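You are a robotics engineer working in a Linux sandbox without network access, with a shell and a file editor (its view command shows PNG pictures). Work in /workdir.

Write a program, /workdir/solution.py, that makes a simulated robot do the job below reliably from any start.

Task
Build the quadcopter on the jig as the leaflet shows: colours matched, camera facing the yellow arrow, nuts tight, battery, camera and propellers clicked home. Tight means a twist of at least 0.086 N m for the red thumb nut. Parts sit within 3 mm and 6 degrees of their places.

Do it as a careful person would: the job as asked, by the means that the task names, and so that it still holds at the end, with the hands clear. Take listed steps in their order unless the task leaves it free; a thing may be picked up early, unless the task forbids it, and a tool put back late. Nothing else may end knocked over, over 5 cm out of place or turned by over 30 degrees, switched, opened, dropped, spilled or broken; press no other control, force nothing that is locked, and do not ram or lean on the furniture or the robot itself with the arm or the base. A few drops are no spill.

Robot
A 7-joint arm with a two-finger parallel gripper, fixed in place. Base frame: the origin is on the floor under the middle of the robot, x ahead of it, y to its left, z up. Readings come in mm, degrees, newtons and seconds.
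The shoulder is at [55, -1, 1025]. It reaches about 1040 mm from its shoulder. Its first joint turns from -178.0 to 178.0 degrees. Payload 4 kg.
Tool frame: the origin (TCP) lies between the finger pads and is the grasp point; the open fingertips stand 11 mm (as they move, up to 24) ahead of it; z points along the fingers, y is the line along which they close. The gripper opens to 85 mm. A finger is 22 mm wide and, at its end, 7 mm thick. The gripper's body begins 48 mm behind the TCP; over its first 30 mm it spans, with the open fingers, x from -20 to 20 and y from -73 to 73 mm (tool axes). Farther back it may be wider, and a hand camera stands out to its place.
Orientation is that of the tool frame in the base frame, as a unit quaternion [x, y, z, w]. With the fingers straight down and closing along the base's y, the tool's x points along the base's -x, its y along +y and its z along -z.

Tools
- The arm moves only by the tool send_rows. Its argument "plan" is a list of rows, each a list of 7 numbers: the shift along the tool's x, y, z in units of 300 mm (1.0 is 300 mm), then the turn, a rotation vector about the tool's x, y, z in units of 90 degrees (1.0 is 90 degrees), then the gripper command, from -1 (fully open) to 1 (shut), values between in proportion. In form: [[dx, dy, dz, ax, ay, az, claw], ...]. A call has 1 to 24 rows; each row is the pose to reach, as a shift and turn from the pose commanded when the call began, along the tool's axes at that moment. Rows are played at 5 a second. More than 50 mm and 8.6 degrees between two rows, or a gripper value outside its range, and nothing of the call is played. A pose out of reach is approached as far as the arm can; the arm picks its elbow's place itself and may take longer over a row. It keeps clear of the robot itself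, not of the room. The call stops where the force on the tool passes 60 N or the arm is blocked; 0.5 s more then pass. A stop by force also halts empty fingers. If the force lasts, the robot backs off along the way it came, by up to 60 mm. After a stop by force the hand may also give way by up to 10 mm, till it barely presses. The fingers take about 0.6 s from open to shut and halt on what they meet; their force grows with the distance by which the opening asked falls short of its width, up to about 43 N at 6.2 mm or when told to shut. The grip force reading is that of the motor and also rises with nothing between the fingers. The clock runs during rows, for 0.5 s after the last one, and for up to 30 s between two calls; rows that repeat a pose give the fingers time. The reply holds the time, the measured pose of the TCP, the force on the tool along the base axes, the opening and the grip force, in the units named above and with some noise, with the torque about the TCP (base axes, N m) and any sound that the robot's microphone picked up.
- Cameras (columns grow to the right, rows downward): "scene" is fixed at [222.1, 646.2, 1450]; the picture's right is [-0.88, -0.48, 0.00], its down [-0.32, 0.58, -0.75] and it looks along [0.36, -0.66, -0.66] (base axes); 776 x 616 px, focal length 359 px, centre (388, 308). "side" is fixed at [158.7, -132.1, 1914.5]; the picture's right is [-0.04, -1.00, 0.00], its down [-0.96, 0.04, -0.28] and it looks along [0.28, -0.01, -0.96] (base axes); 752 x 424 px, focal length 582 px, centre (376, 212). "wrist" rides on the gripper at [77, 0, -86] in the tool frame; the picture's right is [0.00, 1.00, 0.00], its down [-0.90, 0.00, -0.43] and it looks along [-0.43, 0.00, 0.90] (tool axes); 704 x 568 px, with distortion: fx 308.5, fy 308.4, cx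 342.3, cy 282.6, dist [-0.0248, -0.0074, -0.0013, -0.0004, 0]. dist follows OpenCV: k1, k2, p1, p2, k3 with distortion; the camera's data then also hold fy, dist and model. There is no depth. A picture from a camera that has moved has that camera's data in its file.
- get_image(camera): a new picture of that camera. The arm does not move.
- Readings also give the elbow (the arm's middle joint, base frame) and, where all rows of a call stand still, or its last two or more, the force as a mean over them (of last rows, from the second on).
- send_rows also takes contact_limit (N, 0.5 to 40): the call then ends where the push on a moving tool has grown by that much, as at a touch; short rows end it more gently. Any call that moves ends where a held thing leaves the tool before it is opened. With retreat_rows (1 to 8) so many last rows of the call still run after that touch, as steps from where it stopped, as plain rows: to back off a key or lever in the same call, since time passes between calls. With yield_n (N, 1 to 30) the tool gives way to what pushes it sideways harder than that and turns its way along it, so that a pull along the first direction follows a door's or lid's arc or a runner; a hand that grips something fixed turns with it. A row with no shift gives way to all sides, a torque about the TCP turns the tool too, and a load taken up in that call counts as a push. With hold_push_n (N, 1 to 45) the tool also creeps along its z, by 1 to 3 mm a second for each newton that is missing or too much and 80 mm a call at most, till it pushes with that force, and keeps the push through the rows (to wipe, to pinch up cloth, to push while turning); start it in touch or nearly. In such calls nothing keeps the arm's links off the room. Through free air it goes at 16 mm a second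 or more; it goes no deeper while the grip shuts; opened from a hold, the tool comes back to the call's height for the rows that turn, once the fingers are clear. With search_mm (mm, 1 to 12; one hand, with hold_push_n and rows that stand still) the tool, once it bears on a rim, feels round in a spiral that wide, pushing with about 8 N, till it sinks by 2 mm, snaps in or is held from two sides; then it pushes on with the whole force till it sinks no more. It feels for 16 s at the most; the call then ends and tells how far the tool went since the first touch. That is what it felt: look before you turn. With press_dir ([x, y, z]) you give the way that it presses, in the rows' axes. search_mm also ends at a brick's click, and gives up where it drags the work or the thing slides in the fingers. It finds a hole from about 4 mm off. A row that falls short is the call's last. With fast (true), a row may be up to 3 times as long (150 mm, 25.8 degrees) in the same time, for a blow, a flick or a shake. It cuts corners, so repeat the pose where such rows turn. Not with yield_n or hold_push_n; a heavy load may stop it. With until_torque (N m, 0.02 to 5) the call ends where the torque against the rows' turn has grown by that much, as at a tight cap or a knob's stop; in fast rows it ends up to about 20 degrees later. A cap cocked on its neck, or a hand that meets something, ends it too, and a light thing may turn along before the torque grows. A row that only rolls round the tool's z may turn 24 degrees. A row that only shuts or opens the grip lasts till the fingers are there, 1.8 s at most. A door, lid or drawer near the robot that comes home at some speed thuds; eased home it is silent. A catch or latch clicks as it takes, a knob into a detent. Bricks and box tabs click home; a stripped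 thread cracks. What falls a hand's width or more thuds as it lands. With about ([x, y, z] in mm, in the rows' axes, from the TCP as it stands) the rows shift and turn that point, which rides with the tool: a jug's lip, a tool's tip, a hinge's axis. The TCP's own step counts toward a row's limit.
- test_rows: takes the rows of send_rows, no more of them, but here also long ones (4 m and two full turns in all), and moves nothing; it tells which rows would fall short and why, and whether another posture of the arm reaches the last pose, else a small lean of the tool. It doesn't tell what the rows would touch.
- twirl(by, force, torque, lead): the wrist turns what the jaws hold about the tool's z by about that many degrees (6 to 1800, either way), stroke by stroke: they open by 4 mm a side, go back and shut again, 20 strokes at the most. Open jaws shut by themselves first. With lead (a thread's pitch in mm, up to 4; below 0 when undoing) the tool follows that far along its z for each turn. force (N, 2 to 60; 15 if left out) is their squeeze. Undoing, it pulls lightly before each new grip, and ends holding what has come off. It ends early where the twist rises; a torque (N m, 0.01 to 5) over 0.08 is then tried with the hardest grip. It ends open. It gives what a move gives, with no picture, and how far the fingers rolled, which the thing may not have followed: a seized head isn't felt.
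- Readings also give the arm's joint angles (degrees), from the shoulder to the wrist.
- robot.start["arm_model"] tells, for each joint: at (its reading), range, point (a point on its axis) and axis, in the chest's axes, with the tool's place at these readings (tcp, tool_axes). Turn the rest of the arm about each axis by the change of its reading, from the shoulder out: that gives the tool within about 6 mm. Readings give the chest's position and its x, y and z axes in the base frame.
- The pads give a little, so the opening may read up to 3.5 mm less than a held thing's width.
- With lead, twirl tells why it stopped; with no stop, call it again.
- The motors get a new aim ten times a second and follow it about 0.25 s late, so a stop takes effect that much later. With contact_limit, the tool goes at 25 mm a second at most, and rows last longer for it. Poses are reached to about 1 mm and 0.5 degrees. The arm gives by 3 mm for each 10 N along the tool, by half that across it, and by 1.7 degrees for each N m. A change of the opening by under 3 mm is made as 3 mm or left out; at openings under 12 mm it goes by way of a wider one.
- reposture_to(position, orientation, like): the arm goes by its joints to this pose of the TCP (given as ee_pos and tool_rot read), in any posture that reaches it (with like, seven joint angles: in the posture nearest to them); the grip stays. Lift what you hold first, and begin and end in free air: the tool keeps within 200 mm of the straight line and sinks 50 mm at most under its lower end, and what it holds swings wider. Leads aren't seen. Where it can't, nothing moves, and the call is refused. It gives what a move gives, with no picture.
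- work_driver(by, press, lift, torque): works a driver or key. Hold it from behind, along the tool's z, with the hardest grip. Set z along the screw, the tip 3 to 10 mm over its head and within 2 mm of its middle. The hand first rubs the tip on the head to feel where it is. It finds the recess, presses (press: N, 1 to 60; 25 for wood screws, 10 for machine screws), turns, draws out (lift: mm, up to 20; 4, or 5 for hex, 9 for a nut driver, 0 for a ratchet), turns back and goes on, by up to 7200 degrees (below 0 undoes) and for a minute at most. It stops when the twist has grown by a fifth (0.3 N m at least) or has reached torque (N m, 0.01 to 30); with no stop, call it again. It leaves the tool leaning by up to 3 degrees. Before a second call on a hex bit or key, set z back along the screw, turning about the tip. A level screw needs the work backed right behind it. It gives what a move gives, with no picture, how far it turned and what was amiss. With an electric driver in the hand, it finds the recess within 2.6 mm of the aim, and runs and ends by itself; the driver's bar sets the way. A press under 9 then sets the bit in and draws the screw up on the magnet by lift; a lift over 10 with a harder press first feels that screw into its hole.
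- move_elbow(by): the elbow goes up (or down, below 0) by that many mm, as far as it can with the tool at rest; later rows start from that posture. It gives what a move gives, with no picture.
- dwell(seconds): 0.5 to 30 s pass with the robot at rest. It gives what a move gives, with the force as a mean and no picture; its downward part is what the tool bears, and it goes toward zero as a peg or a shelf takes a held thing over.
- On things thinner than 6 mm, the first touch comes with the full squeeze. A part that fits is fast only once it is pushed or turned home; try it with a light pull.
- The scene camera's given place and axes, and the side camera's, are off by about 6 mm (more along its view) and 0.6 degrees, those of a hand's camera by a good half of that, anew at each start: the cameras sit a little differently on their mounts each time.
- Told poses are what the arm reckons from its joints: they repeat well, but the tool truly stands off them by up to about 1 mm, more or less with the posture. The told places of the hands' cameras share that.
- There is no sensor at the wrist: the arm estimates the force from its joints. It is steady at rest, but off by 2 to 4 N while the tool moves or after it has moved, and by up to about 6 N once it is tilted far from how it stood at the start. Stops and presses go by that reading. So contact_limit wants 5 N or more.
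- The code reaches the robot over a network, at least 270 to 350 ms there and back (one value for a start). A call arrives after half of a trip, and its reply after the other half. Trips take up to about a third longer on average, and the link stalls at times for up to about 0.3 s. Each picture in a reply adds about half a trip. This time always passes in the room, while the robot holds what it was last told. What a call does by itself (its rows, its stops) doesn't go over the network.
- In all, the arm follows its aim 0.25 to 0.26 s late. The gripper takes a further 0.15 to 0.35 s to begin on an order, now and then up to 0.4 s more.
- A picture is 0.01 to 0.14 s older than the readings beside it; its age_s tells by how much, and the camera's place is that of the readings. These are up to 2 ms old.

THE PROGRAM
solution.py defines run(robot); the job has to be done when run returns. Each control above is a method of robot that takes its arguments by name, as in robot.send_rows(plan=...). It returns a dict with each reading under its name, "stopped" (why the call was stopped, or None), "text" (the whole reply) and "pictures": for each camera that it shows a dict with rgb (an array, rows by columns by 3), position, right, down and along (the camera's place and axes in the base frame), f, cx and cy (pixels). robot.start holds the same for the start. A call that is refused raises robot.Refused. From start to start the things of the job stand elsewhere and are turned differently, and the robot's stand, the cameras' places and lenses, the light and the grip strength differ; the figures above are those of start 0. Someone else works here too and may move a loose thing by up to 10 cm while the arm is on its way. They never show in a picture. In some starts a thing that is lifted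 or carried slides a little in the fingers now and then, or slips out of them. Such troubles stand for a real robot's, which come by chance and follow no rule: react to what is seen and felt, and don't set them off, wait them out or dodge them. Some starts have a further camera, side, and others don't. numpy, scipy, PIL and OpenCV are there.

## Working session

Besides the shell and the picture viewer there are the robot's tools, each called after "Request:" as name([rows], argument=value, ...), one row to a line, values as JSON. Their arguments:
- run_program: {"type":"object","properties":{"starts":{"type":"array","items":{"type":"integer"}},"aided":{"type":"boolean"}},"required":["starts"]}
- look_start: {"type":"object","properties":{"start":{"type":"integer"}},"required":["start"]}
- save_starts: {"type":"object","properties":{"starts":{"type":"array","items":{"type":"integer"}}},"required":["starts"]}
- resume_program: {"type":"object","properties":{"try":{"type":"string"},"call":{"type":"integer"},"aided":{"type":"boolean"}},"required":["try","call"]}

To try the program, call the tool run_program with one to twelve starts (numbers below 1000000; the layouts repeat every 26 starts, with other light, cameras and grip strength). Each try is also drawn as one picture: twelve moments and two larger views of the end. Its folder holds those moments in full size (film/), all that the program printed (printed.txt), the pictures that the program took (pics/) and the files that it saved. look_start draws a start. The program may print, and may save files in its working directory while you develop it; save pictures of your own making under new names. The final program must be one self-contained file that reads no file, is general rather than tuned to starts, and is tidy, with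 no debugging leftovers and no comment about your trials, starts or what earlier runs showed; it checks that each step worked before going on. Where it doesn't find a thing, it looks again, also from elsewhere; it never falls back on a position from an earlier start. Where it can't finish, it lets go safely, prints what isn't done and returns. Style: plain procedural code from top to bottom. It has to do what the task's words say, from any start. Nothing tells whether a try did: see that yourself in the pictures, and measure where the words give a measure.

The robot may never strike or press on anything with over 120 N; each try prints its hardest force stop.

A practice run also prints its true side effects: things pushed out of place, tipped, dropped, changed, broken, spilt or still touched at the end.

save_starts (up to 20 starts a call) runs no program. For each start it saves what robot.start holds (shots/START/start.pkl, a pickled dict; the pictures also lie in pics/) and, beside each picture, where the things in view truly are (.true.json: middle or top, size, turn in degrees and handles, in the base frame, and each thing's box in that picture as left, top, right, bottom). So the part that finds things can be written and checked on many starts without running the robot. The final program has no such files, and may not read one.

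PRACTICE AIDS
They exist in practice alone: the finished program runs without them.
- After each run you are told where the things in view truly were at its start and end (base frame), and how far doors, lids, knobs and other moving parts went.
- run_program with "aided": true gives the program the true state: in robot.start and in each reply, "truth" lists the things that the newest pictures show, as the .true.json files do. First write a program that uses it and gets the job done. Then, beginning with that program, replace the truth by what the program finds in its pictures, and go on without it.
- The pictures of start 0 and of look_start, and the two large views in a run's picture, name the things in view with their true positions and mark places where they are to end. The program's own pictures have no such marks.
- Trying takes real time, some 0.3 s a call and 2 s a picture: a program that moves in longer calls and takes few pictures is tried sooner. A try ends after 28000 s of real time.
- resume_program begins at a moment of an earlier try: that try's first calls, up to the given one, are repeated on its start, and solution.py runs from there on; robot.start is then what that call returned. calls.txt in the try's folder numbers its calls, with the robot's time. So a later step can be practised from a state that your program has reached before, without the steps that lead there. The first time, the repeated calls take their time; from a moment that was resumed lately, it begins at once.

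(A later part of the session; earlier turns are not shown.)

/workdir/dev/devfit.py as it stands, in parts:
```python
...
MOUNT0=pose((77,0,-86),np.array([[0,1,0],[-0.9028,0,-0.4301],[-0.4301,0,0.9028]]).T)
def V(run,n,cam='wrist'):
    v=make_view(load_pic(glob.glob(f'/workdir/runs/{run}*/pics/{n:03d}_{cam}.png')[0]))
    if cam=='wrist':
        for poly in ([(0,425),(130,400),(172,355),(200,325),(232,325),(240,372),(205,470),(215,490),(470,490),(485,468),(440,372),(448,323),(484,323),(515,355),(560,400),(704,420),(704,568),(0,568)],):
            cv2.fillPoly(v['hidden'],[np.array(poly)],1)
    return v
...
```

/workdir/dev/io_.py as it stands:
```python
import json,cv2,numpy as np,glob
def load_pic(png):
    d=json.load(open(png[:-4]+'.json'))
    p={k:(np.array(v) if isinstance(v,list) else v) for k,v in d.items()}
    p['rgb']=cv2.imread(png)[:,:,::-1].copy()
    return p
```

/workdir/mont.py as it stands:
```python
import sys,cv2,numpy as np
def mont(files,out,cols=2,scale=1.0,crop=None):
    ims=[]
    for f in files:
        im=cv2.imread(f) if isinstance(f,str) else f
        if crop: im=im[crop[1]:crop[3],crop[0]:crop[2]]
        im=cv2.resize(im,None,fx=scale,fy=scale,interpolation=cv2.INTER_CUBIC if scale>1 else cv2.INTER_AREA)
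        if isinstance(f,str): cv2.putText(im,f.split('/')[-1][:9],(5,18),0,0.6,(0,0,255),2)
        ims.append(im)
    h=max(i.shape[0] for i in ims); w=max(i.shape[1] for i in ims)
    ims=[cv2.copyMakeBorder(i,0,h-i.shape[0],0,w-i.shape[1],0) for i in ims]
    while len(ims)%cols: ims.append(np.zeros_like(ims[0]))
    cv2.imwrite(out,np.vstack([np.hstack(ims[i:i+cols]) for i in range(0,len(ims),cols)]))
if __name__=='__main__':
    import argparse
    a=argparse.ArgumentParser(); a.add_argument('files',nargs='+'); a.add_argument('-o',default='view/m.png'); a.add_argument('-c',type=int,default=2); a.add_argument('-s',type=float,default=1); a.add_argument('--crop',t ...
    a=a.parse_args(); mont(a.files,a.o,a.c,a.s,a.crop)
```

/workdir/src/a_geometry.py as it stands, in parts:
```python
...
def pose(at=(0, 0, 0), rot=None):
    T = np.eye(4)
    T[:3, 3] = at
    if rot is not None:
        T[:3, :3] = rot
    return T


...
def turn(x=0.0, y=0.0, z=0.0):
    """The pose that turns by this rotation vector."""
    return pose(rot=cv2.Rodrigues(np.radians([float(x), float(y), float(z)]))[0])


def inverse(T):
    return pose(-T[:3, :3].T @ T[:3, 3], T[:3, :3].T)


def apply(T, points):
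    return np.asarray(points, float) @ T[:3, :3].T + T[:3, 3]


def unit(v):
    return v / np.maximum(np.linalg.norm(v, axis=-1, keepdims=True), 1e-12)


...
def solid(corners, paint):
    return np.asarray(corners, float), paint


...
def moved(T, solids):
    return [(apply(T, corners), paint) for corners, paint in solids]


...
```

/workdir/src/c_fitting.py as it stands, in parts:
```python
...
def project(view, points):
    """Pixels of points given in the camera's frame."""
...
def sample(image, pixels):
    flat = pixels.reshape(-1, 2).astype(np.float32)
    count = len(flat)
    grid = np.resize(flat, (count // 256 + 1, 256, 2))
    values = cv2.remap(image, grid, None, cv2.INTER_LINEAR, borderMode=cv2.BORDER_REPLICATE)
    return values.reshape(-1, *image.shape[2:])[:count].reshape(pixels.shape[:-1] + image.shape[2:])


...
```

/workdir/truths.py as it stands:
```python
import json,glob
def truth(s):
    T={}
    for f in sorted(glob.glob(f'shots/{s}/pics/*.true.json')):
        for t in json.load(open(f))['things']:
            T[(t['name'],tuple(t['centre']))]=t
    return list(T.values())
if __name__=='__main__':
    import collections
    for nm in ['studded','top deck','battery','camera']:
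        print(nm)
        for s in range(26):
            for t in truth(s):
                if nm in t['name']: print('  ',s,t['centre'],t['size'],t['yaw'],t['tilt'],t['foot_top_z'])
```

View /workdir/view/m.png

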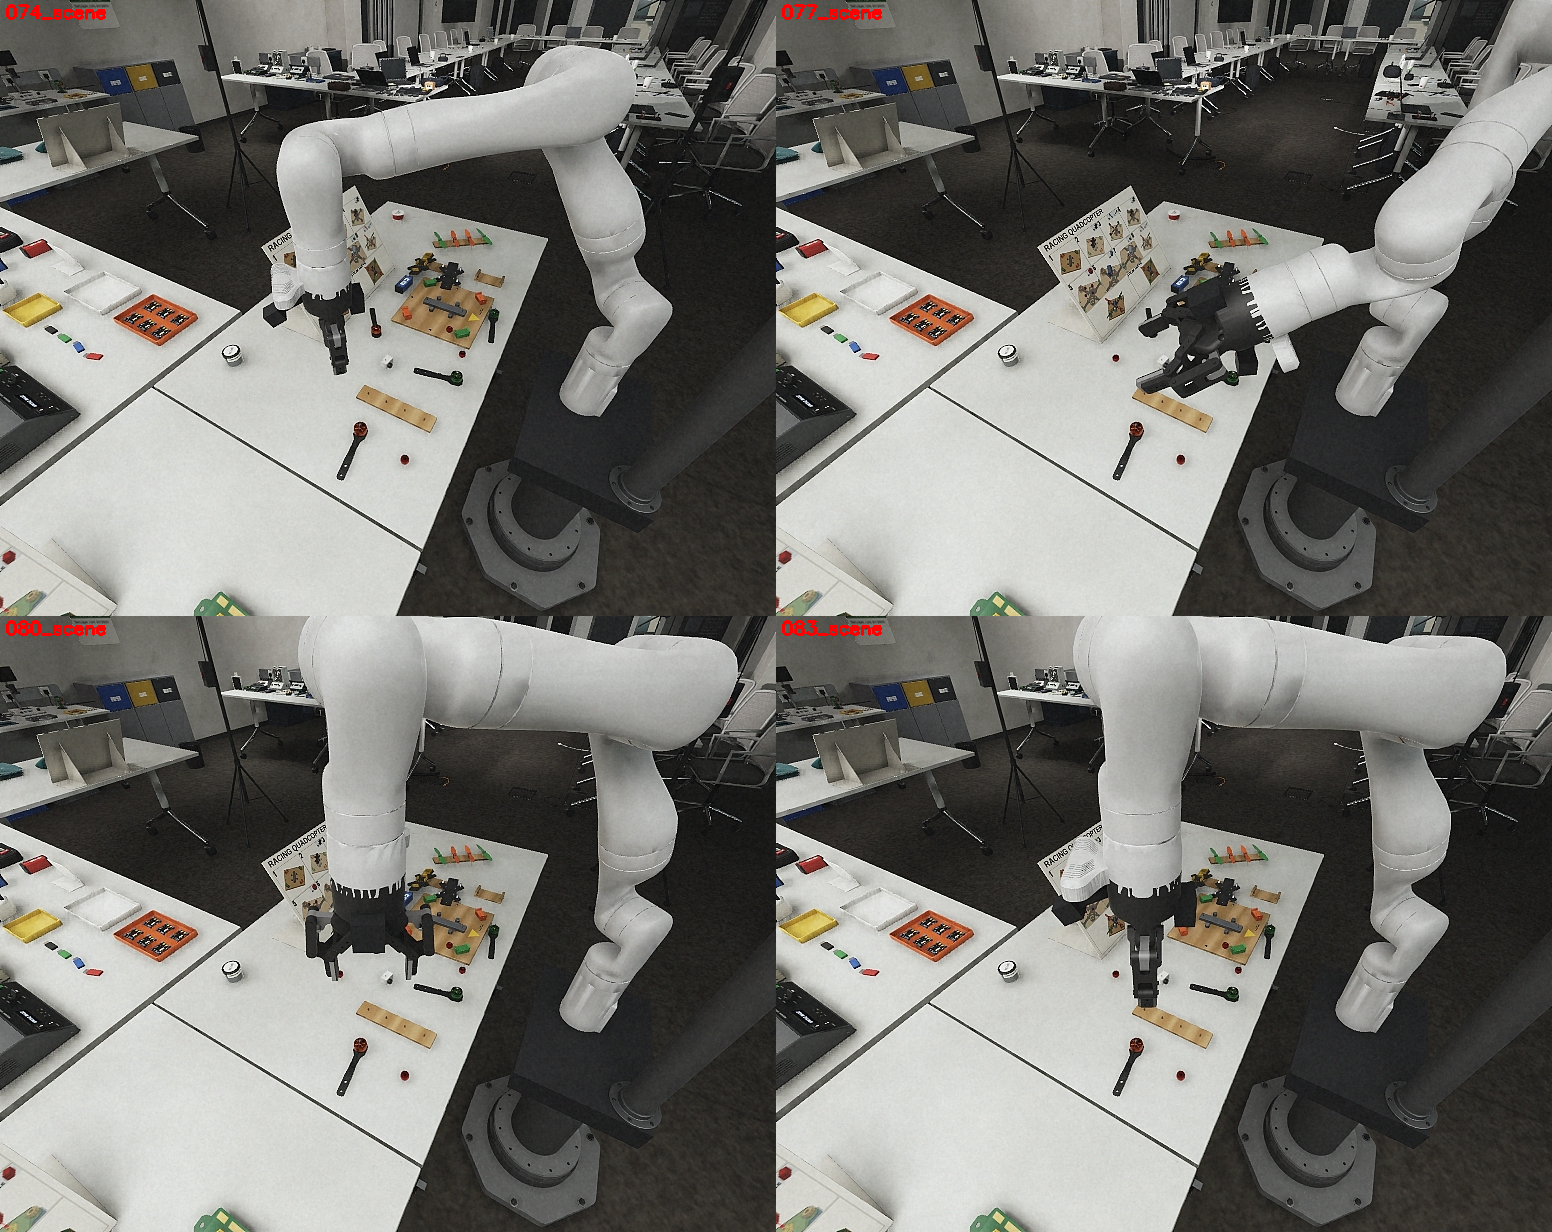

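View /workdir/view/m2.png

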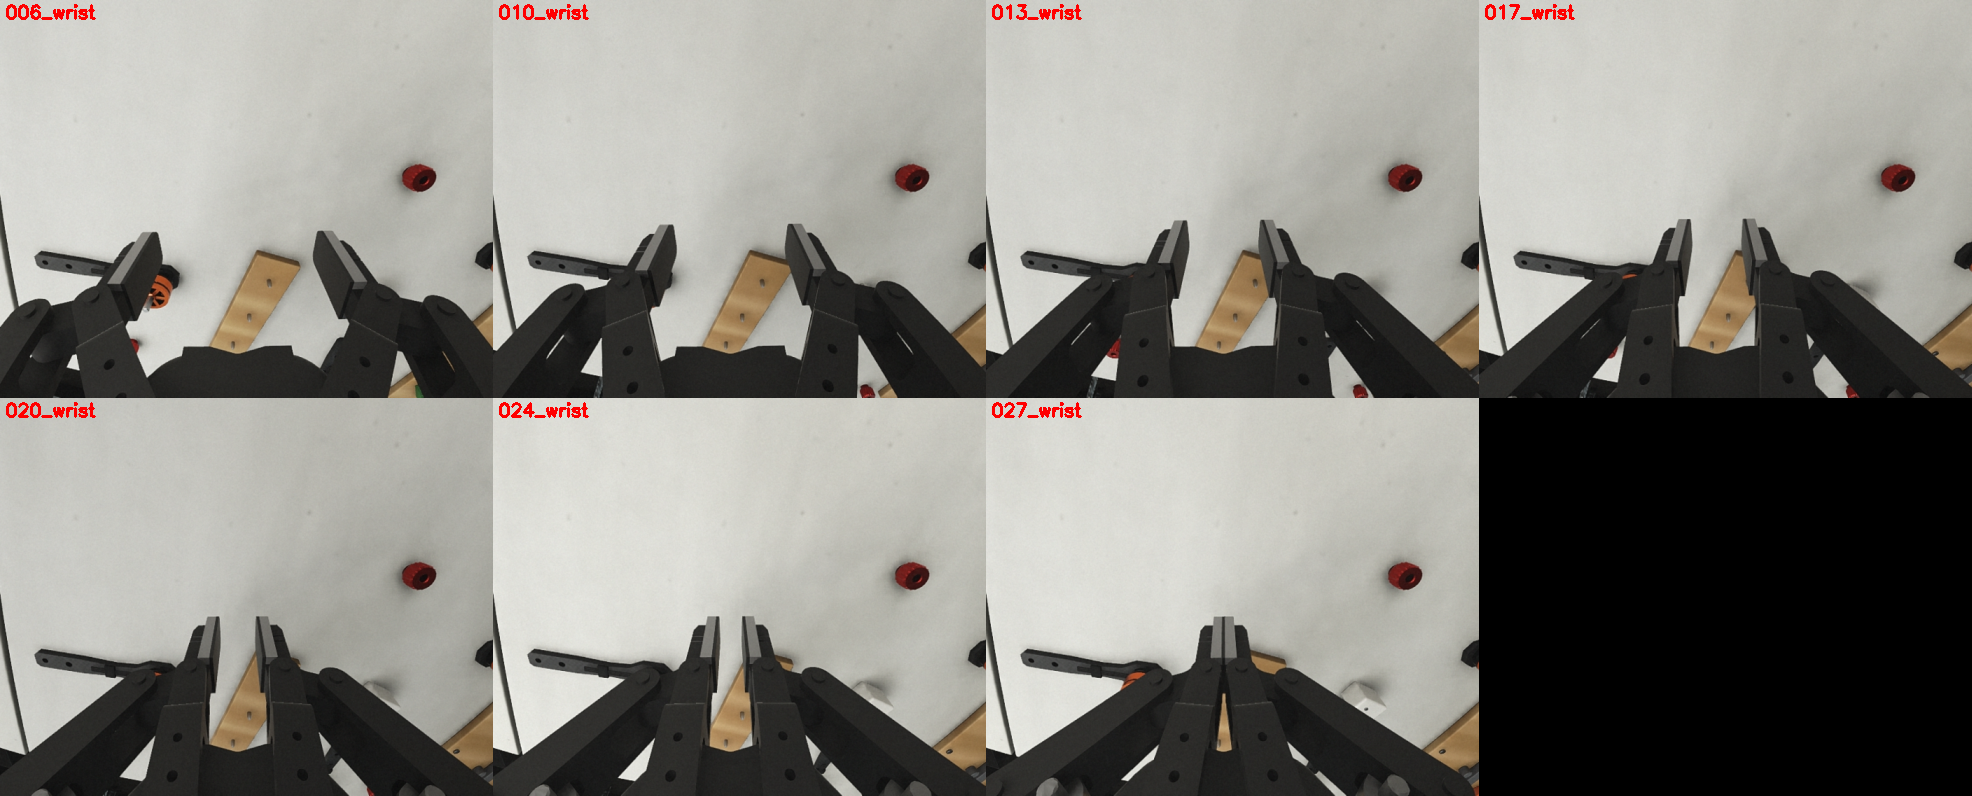

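```bash
cd /workdir && ls runs/005_start0/pics/*wrist.png | tr '\n' ' '; python dev/t_env.py; cp view/m.png view/m3.png; python mont.py -o view/m.png -c 5 -s 0.55 $(ls runs/005_start0/pics/*wrist.png | tail -n +6)
```

```text
runs/005_start0/pics/000_wrist.png runs/005_start0/pics/005_wrist.png runs/005_start0/pics/011_wrist.png runs/005_start0/pics/017_wrist.png runs/005_start0/pics/023_wrist.png runs/005_start0/pics/031_wrist.png runs/005_start0/pics/038_wrist.png runs/005_start0/pics/044_wrist.png runs/005_start0/pics/050_wrist.png runs/005_start0/pics/056_wrist.png runs/005_start0/pics/062_wrist.png runs/005_start0/pics/068_wrist.png runs/005_start0/pics/074_wrist.png runs/005_start0/pics/080_wrist.png runs/005_start0/pics/086_wrist.png runs/005_start0/pics/092_wrist.png runs/005_start0/pics/098_wrist.png runs/005_start0/pics/104_wrist.png runs/005_start0/pics/110_wrist.png runs/005_start0/pics/115_wrist.png runs/005_start0/pics/121_wrist.png runs/005_start0/pics/127_wrist.png runs/005_start0/pics/133_wrist.png runs/005_start0/pics/139_wrist.png runs/005_start0/pics/145_wrist.png runs/005_start0/pics/150_wrist.png runs/005_start0/pics/156_wrist.png runs/005_start0/pics/162_wrist.png runs/005_start0/pics/168_wrist.png runs/005_start0/pics/174_wrist.png runs/005_start0/pics/179_wrist.png 1 [427. 364. 749.] -135 0.61
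3 [390. 330. 749.] -135 0.47
5 [534. 186. 749.] -135 0.51
7 [457. -94. 749.] 180 0.59
8 [535. 260. 749.] -135 0.45
9 [535. 262. 749.] -135 0.47
10 [ 459. -195.  749.] -180 0.43
14 [393. 329. 749.] -135 0.45
15 [458. -42. 749.] 180 0.45
20 [389. 329. 749.] -135 0.43
22 [467. 331. 749.] -135 0.6
24 [502. 293. 749.] -135 0.43
```

View /workdir/view/m3.png

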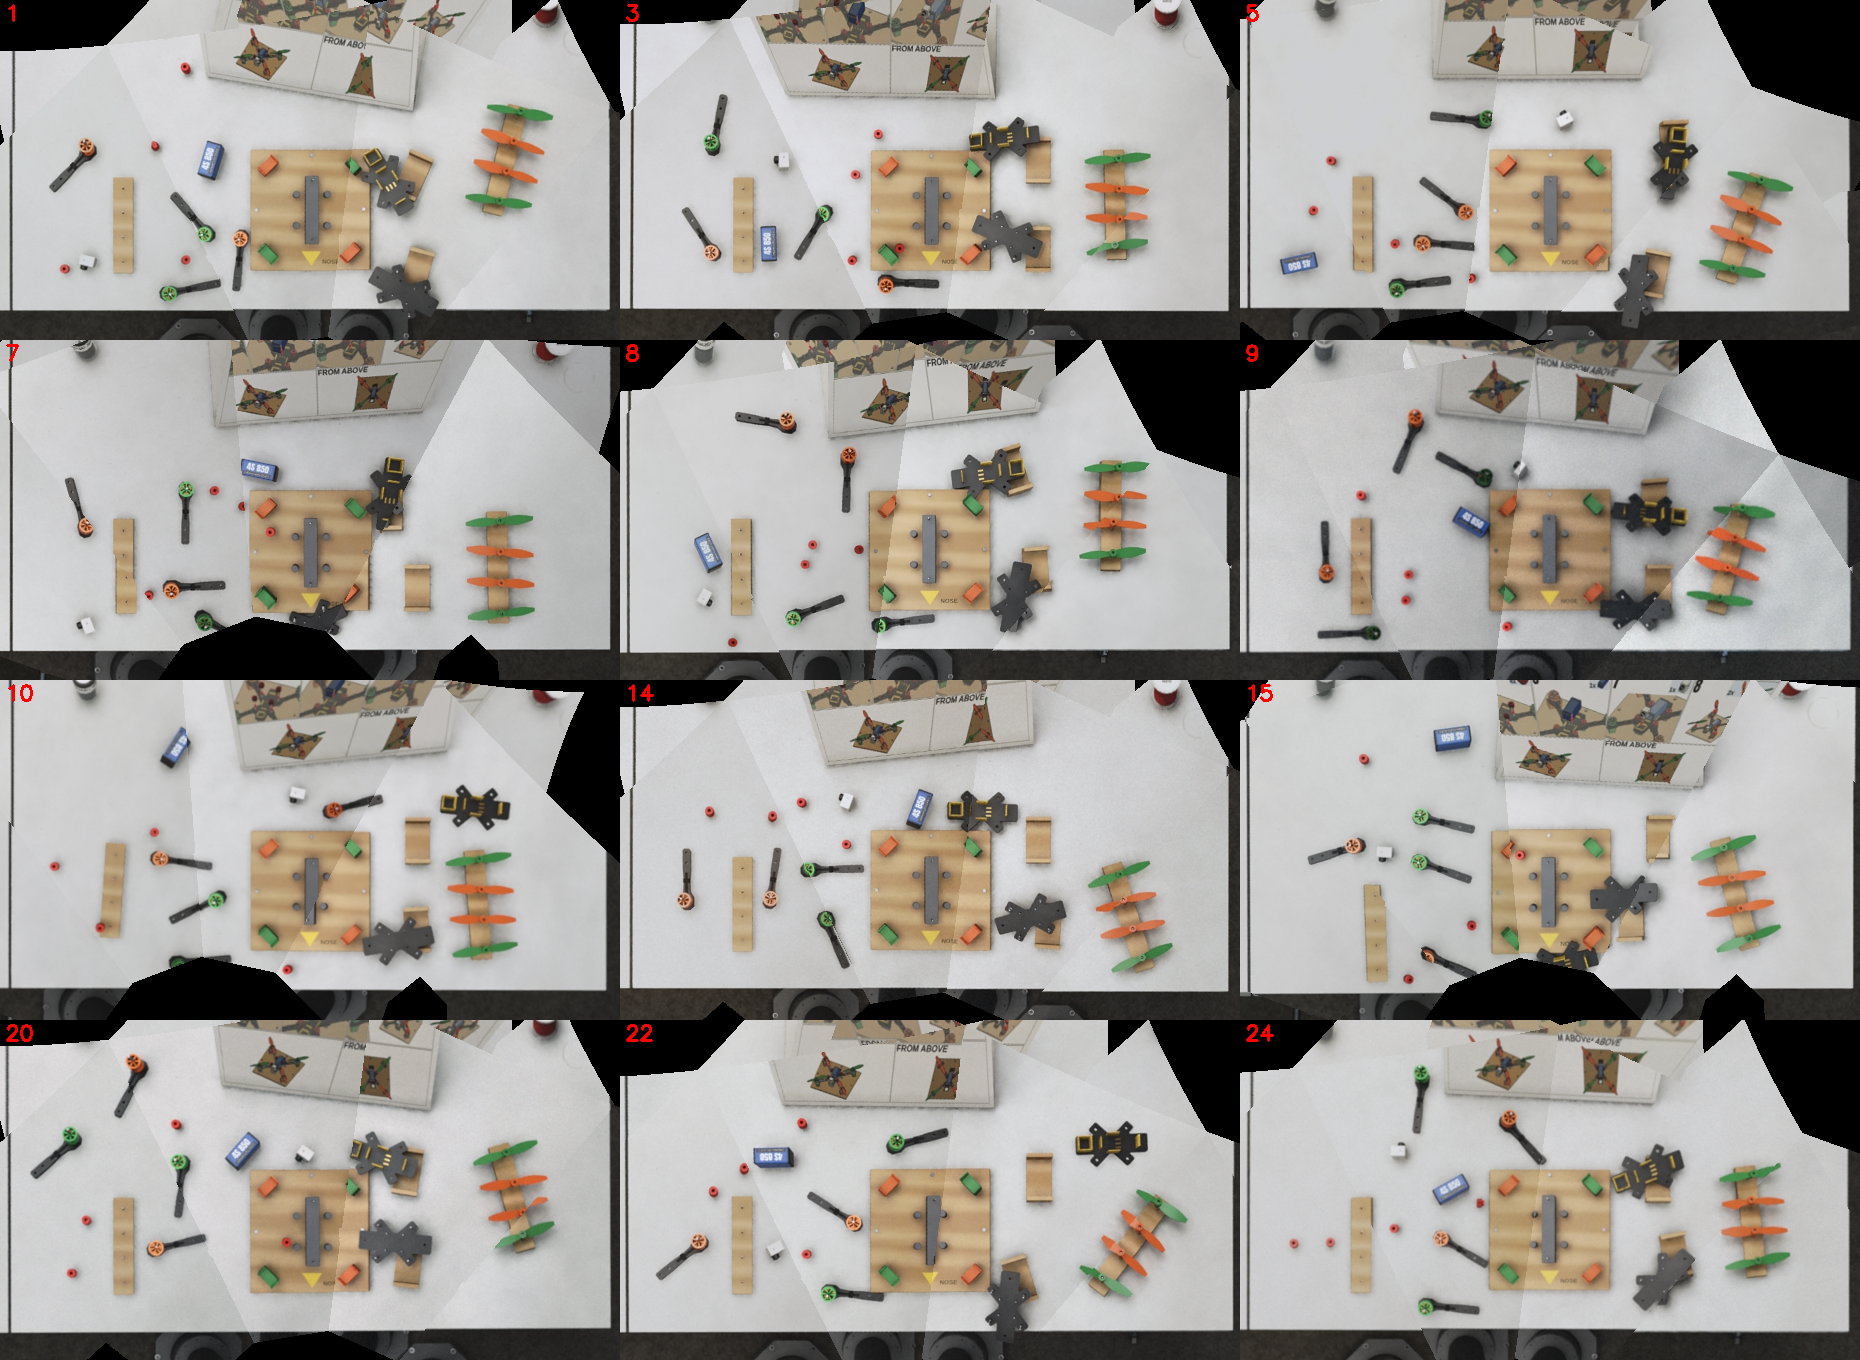

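View /workdir/view/m.png

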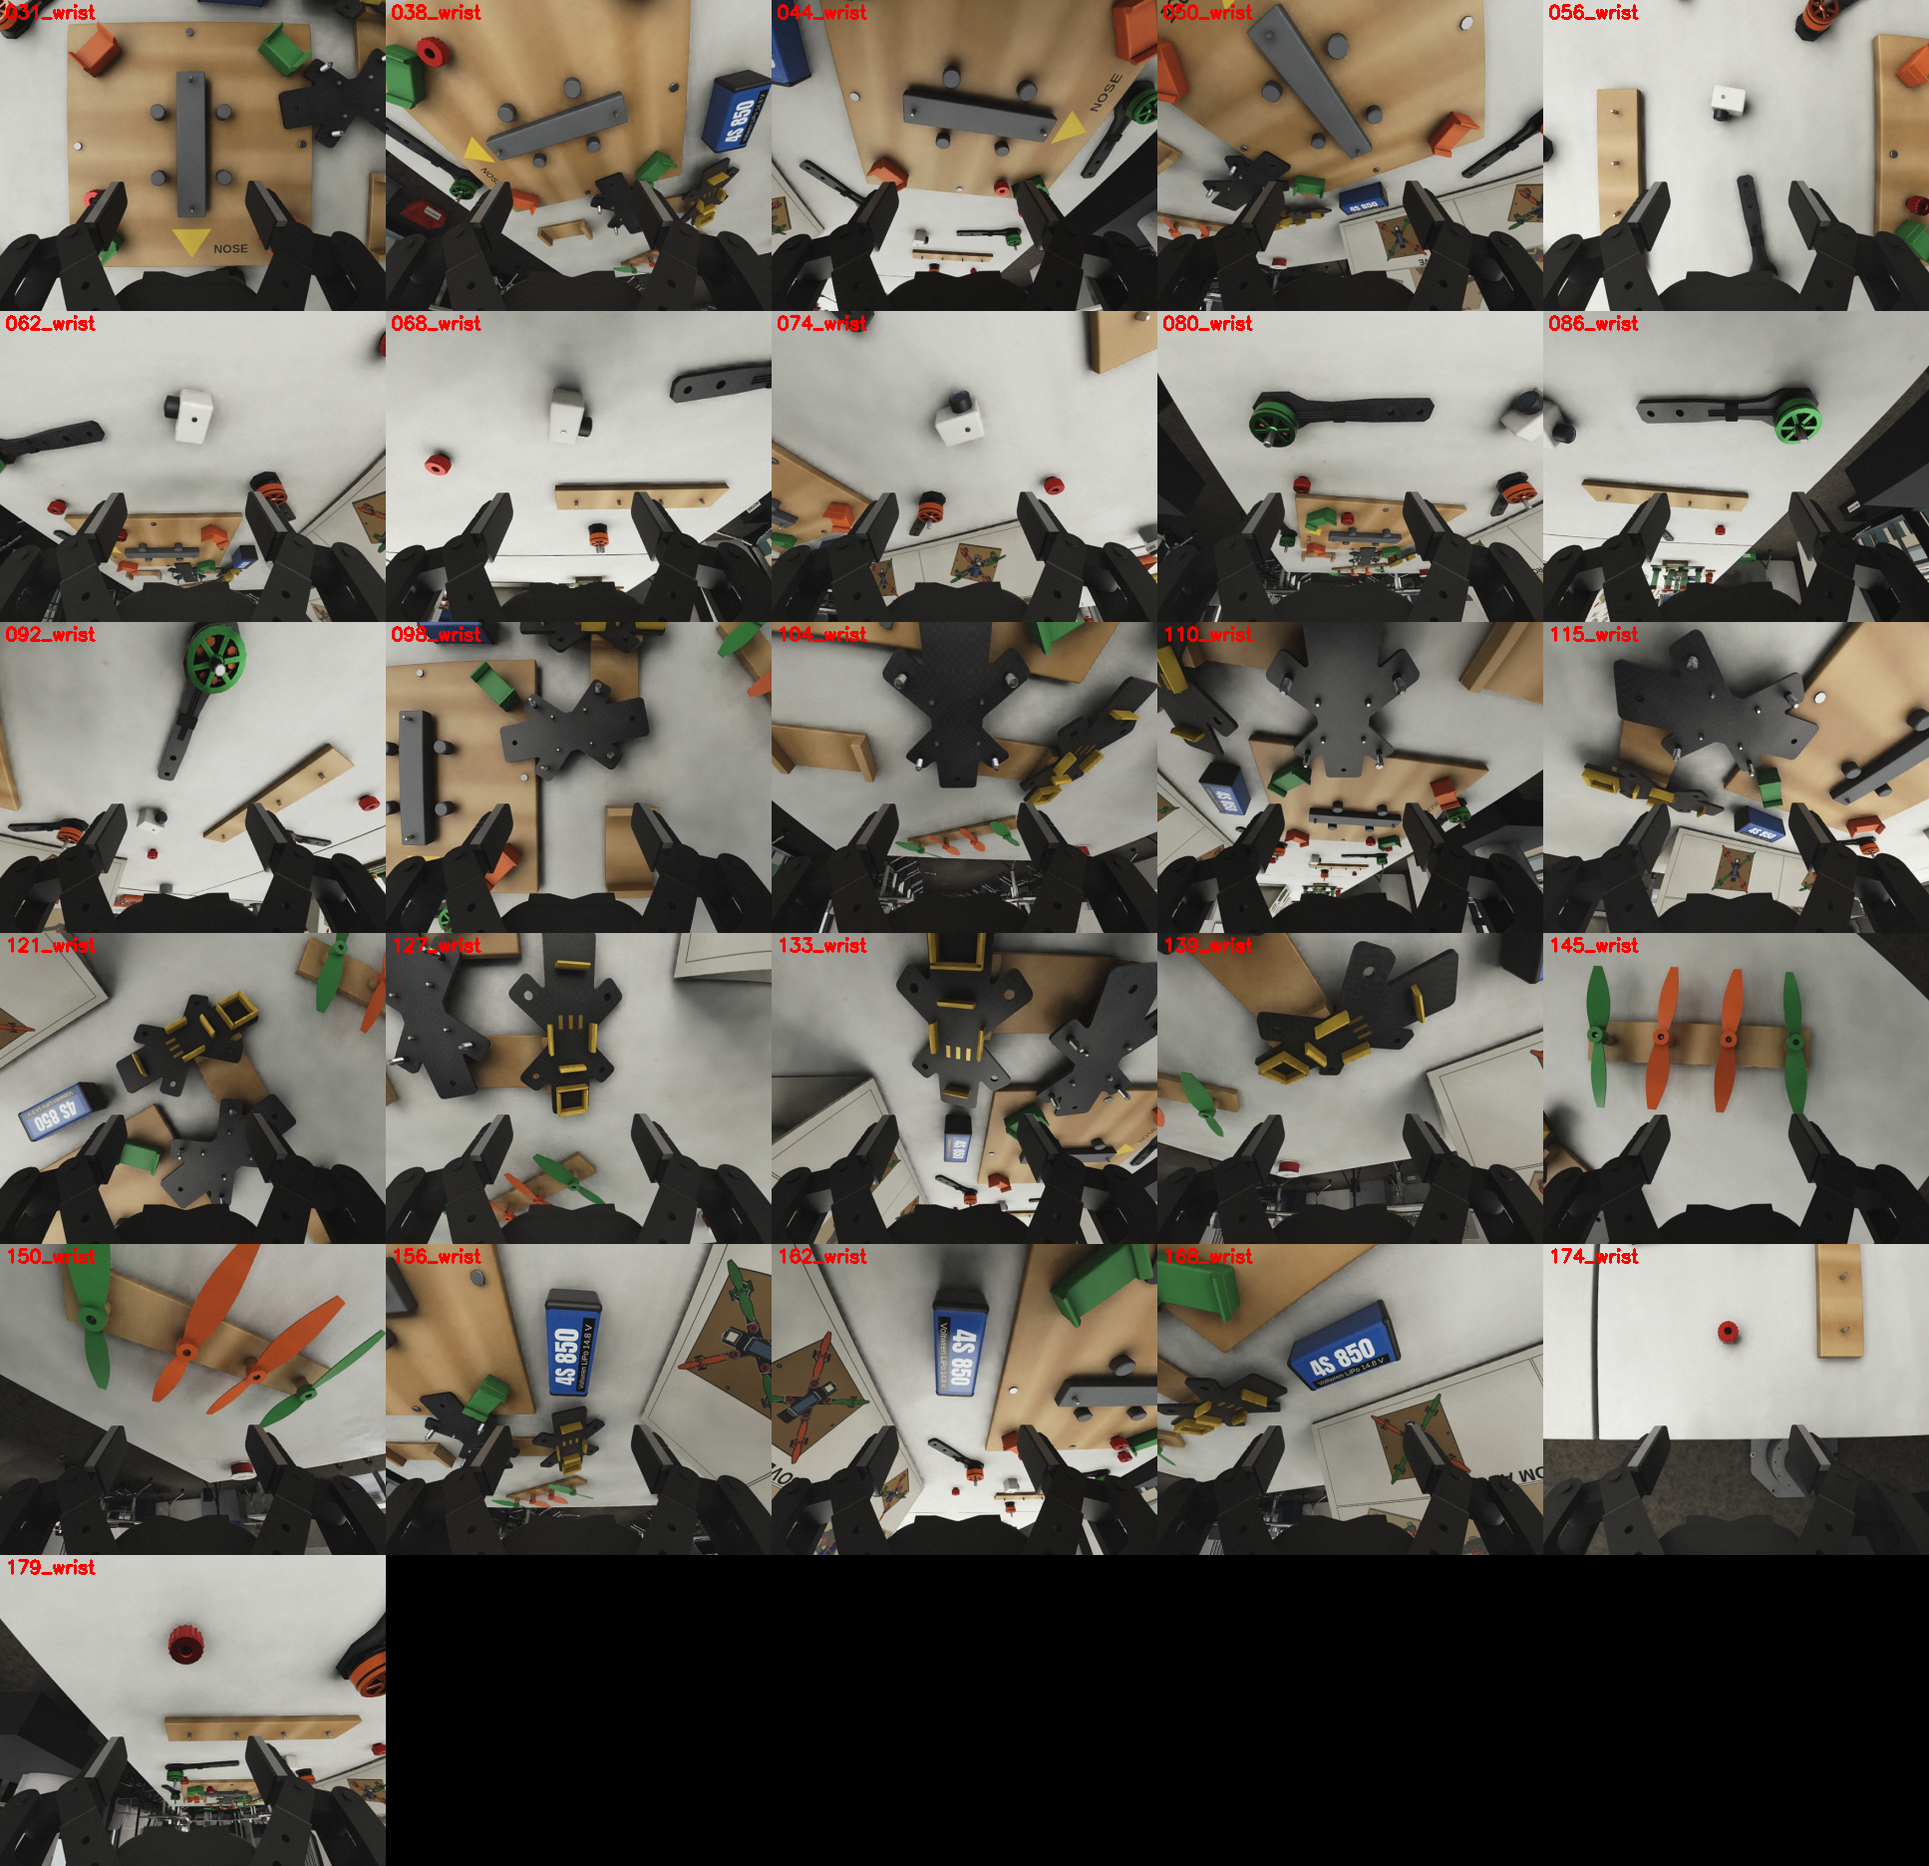

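```bash
cd /workdir && python - <<'E'
import pickle,numpy as np
from truths import truth
np.set_printoptions(precision=1,suppress=True,linewidth=200)
for s in range(26):
    st=pickle.load(open(f'shots/{s}/start.pkl','rb'))
    T=truth(s)
    r=[(np.hypot(t['centre'][0]-60,t['centre'][1]),t['name'].split()[-1]) for t in T]
    r.sort()
    print(s,st['chest position'],len(T),'near',[(round(a),b) for a,b in r[:2]],'far',[(round(a),b[:4]) for a,b in r if a>715])
print(st['arm_model']); print(truth(0)[:3])
E
python mont.py -o view/m.png -c 2 -s 1.3 runs/003_start0/pics/010_wrist.png runs/003_start0/pics/013_wrist.png
```

```text
0 [0.1, 0.0, 1024.8] 16 near [(286, 'arm'), (290, 'nut')] far [(729, 'prop'), (729, 'prop'), (733, 'prop'), (742, 'prop')]
1 [-0.2, 0.1, 1024.8] 16 near [(405, 'plate'), (434, 'arm')] far [(757, 'prop'), (768, 'arm'), (812, 'prop'), (835, 'nut')]
2 [-0.0, -0.1, 1024.8] 16 near [(374, 'nut'), (396, 'arm')] far [(722, 'prop'), (770, 'prop')]
3 [0.1, 0.1, 1024.8] 16 near [(324, 'arm'), (399, 'nut')] far [(768, 'arm')]
4 [0.0, -0.0, 1024.8] 16 near [(250, 'nut'), (293, 'nut')] far [(727, 'prop'), (774, 'prop')]
5 [-0.0, -0.1, 1024.9] 16 near [(326, 'arm'), (338, 'nut')] far [(751, 'prop'), (800, 'prop')]
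6 [-0.0, -0.0, 1024.8] 16 near [(346, 'arm'), (439, 'nut')] far [(731, 'nut'), (746, 'prop'), (801, 'prop'), (834, 'nut')]
7 [-0.0, -0.0, 1024.7] 16 near [(259, 'arm'), (277, 'plate')] far []
8 [0.1, -0.1, 1024.8] 16 near [(387, 'arm'), (409, 'arm')] far [(756, 'prop'), (797, 'arm'), (799, 'prop'), (845, 'prop')]
9 [-0.0, 0.1, 1024.7] 16 near [(373, 'nut'), (433, 'arm')] far [(735, 'prop'), (743, 'arm'), (786, 'prop')]
10 [-0.1, 0.0, 1024.9] 16 near [(256, 'arm'), (287, 'nut')] far [(777, 'deck')]
11 [0.0, 0.1, 1024.8] 16 near [(426, 'plate'), (440, 'nut')] far [(738, 'arm'), (755, 'prop'), (800, 'nut'), (812, 'batt')]
12 [-0.0, 0.0, 1024.8] 16 near [(256, 'arm'), (287, 'nut')] far [(727, 'prop')]
13 [-0.0, 0.1, 1024.7] 16 near [(290, 'nut'), (314, 'arm')] far [(721, 'prop'), (751, 'prop')]
14 [0.1, 0.0, 1024.8] 16 near [(412, 'arm'), (458, 'plate')] far [(760, 'nut')]
15 [0.0, 0.0, 1025.0] 16 near [(265, 'deck'), (305, 'arm')] far [(731, 'nut')]
16 [-0.0, 0.0, 1024.7] 16 near [(434, 'arm'), (506, 'nut')] far [(721, 'prop'), (723, 'nut'), (736, 'deck'), (761, 'nut'), (764, 'prop'), (791, 'came'), (866, 'batt')]
17 [-0.1, -0.1, 1024.8] 16 near [(309, 'arm'), (418, 'nut')] far [(734, 'prop'), (744, 'prop'), (758, 'prop'), (775, 'prop')]
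18 [-0.1, 0.0, 1024.8] 16 near [(375, 'arm'), (414, 'nut')] far [(726, 'came'), (791, 'nut')]
19 [0.1, -0.1, 1024.8] 16 near [(354, 'arm'), (366, 'arm')] far [(748, 'prop')]
20 [0.2, -0.0, 1024.7] 16 near [(450, 'nut'), (476, 'plate')] far [(720, 'prop'), (723, 'nut'), (798, 'arm'), (830, 'arm')]
21 [-0.1, 0.1, 1024.8] 16 near [(326, 'nut'), (334, 'arm')] far [(729, 'batt'), (739, 'prop')]
22 [-0.3, -0.0, 1024.9] 16 near [(406, 'arm'), (420, 'plate')] far [(746, 'prop'), (752, 'nut'), (800, 'deck')]
23 [-0.1, 0.0, 1025.0] 16 near [(256, 'nut'), (333, 'nut')] far []
24 [-0.2, 0.0, 1024.7] 16 near [(374, 'arm'), (484, 'arm')] far [(716, 'prop'), (753, 'prop'), (790, 'arm'), (793, 'prop')]
25 [0.1, -0.0, 1024.7] 16 near [(331, 'arm'), (338, 'arm')] far [(739, 'nut'), (773, 'came')]
{'at': [61.42, 18.13, -1.38, 90.15, 0.45, 71.67, 117.16], 'range': [[-175.0, 175.0], [-126.0, 126.0], [-175.0, 175.0], [2.0, 145.0], [-175.0, 175.0], [-117.0, 117.0], [-175.0, 175.0]], 'point': [[60.0, 0.0, -128.4], [64.7, -2.6, 0.0], [101.6, 51.9, 199.9], [127.3, 112.3, 399.9], [211.9, 291.3, 334.6], [257.6, 380.9, 301.4], [257.5, 381.2, 133.9]], 'axis': [[0.0, 0.0, 1.0], [-0.8781, 0.4784, 0.0], [-0.1489, -0.2733, -0.9503], [-0.8888, 0.4583, 0.0075], [-0.4331, -0.845, 0.3136], [-0.89, 0.4561, -0.0001], [-0.0005, -0.0008, 1.0]], 'slides': [False, False, False, False, False, False, False], 'tcp': [257.6, 381.3, -8.1], 'tool_axes': [[-1.0, -0.0005, -0.0005], [-0.0005, 1.0, 0.0008], [0.0005, 0.0008, -1.0]]}
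[{'name': 'studded bottom plate', 'centre': [504.0, -300.0, 765.0], 'size': [89.0, 140.0, 20.0], 'yaw': 10.0, 'tilt': 5, 'foot_top_z': [749.0, 781.0], 'box': [372, 371, 453, 419]}, {'name': 'green motor arm', 'centre': [379.0, 98.0, 758.0], 'size': [123.0, 28.0, 36.0], 'yaw': -169.0, 'tilt': 0, 'foot_top_z': [740.0, 776.0], 'box': [643, 291, 685, 356]}, {'name': 'orange motor arm', 'centre': [617.0, 4.0, 758.0], 'size': [123.0, 28.0, 36.0], 'yaw': 127.0, 'tilt': 0, 'foot_top_z': [740.0, 776.0], 'box': [568, 410, 596, 431]}]
```

View /workdir/view/m.png

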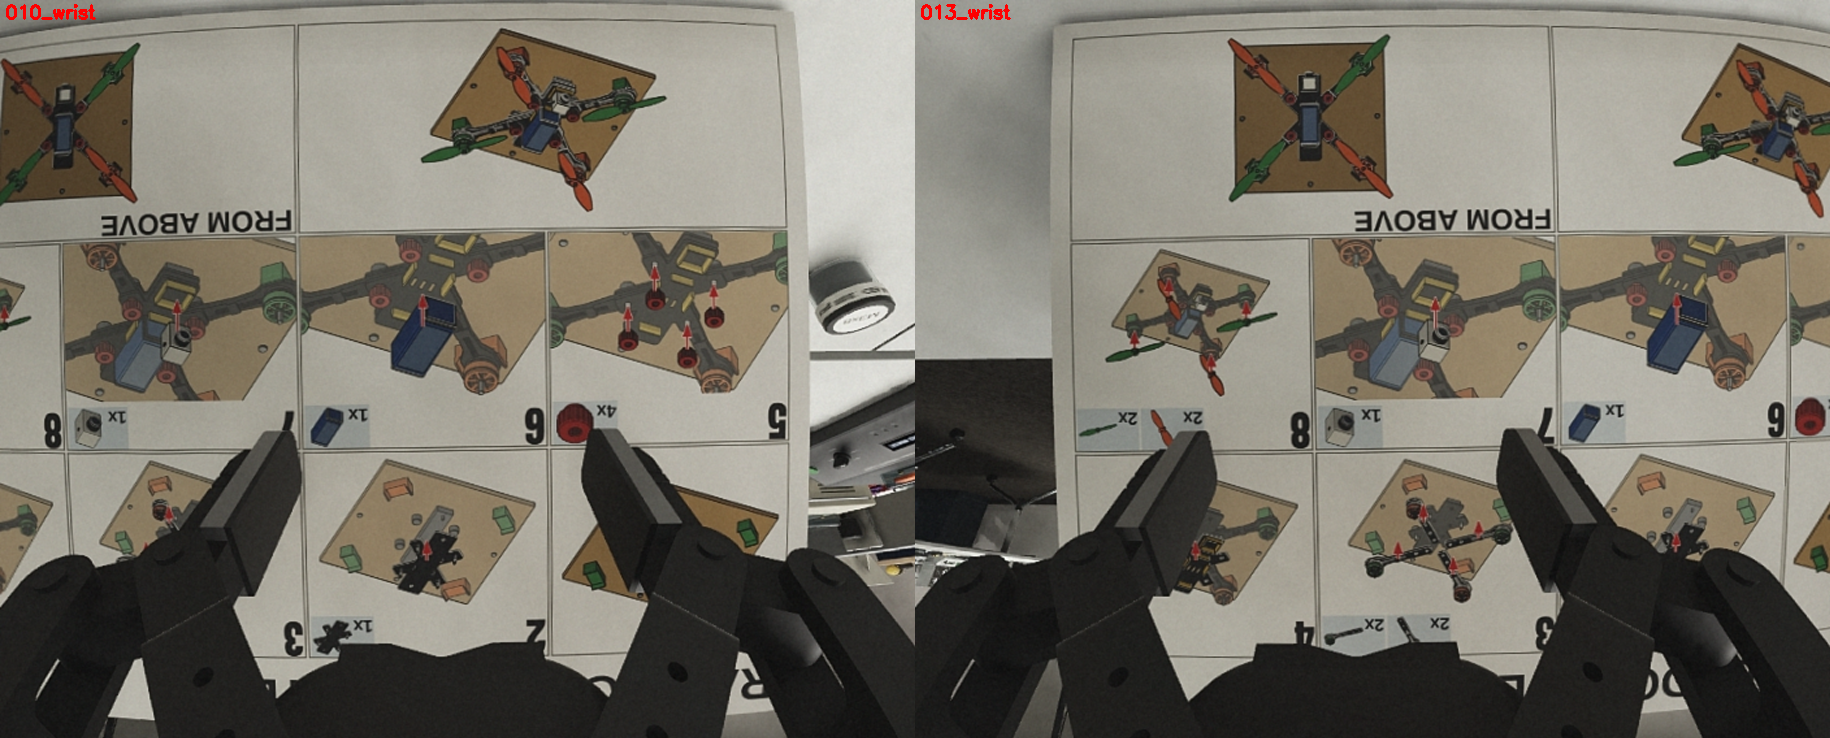

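```bash
cd /workdir && cat > dev/m_leaf.py <<'E'
from devfit import *
np.set_printoptions(precision=1,suppress=True,linewidth=200)
A,B,Cc=V('003',10),V('003',13),V('003',8)
def ray(v,u):
    K=np.array([[v['focal'][0],0,v['centre'][0]],[0,v['focal'][1],v['centre'][1]],[0,0,1]])
    d=cv2.undistortPoints(np.array([[u]],float),K,v['dist'])[0,0]
    return v['told'][:3,3],unit(v['told'][:3,:3]@np.r_[d,1])
def tri(a,b):
    M=np.zeros((3,3));r=np.zeros(3)
    for v,u in ((A,np.array(a)/1.3),(B,(np.array(b)-(915,0))/1.3)):
        o,d=ray(v,u); P=np.eye(3)-np.outer(d,d); M+=P; r+=P@o
    return np.linalg.solve(M,r)
P=np.array([tri(*p) for p in (((133,52),(1385,45)),((131,193),(1386,192)),((501,29),(1740,44)),((430,132),(1681,138)),((298,25),(1551,27)),((299,234),(1556,233)),((548,231),(1787,235)),((301,447),(1559,447)),((64,243),(1312,239)),((66,452),(1314,451)),((550,444),(1790,444)))])
c=P.mean(0); n=np.linalg.svd(P-c)[2][2]; n*=np.sign(n[2]); print(P,(P-c)@n,n,np.degrees(np.arccos(n[2])))
x=unit(np.cross(UP,n)); up=np.cross(n,x); 
o=c+up*(740-c[2])/up[2]
L=pose(o,np.array([x,up,n]).T); print(L)
ims=[]
for v in (A,B,Cc):
    X,Y=np.meshgrid(np.arange(-260,260,1.),np.arange(380,-20,-1.)); W=apply(L,np.stack([X,Y,X*0],-1))
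    im=(np.clip(sample(v['rgb'],project(v,apply(inverse(v['told']),W)))[...,::-1]*0.8,0,1)*255).astype(np.uint8).copy()
    for k in range(-250,260,50): cv2.putText(im,str(k),(k+250,395),0,0.3,(0,0,255)); cv2.line(im,(k+260,375),(k+260,385),(0,0,255))
    for k in range(0,380,50): cv2.putText(im,str(k),(12,383-k),0,0.3,(0,0,255)); cv2.line(im,(0,380-k),(10,380-k),(0,0,255))
    ims.append(im)
mont(ims,'view/m.png',3,1.2)
E
python dev/m_leaf.py
```

```text
[[ 697.4 -139.1  759.4]
 [ 728.7 -138.9  810.5]
 [ 694.1   14.2  753.9]
 [ 716.4  -14.9  790.3]
 [ 693.5  -69.5  750.2]
 [ 737.9  -68.7  824.8]
 [ 736.8   32.9  824.7]
 [ 781.1  -68.   901.1]
 [ 739.1 -169.2  826.8]
 [ 782.9 -168.7  902.5]
 [ 780.4   33.5  901.1]] [ 1.1  0.   0.5 -0.2 -0.4 -1.  -0.6  0.4 -0.5  0.   0.5] [-0.9 -0.   0.5] 59.58273216555021
[[  0.    0.5  -0.9 687. ]
 [ -1.    0.   -0.  -69. ]
 [  0.    0.9   0.5 740. ]
 [  0.    0.    0.    1. ]]
```

View /workdir/view/m.png

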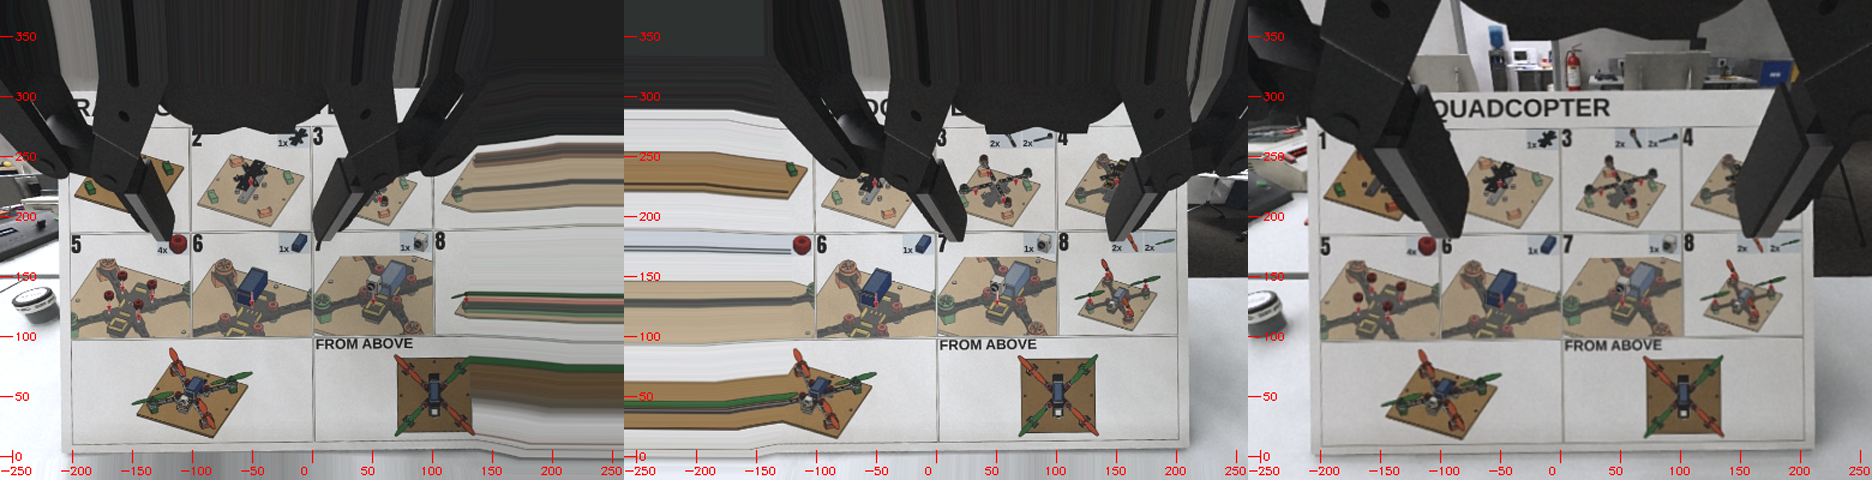

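```bash
cd /workdir
cat > dev/m_hand.py <<'E'
from devfit import *
def tip_reach(gap): return np.sqrt(57.5**2-(gap/2-5.7)**2)-33.7
def slab(section, half): return solid([(x,y,z) for y,z in section for x in (-half,half)],"hand")
def hand_solids(gap):
    h,t=gap/2,tip_reach(gap)
    finger=[slab([(h,t),(h+7,t),(h+7,t-38),(h,t-38)],11),
            slab([(h+7,t-5),(h+11,t-7),(h+15,t-24),(h+18,t-38),(h+7,t-38)],8),
            slab([(h+2,t-38),(h+15,t-37),(h+35,t-45),(h+35,t-55),(h+1,t-55)],14),
            slab([(h+1,t-47),(h+15,t-47),(20,-95),(6,-95)],19.5),
            slab([(h+24,t-47),(h+35,t-47),(70,-95),(52,-95)],14)]
    return finger+moved(turn(z=180),finger)
if __name__=='__main__':
    M=MOUNT0@np.load('dev/mount005.npy'); ims=[]
    for n,g in ((6,85),(13,42.5),(20,21),(27,0)):
        v=V('007',n); v['hidden'][:]=0
        im=(np.clip(v['rgb'][...,::-1],0,1)**0.45*255).astype(np.uint8); s=1.4
        im=cv2.resize(im,None,fx=s,fy=s,interpolation=cv2.INTER_CUBIC)
        for c,_ in hand_solids(g):
            q=project(v,apply(inverse(M),c)); cv2.polylines(im,[cv2.convexHull(np.int32((q+0.5)*s))],True,(255,0,255),1)
        ims.append(im[400:])
    mont(ims,'view/m.png',2)
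E
python dev/m_hand.py
```

```text
(no output)
```

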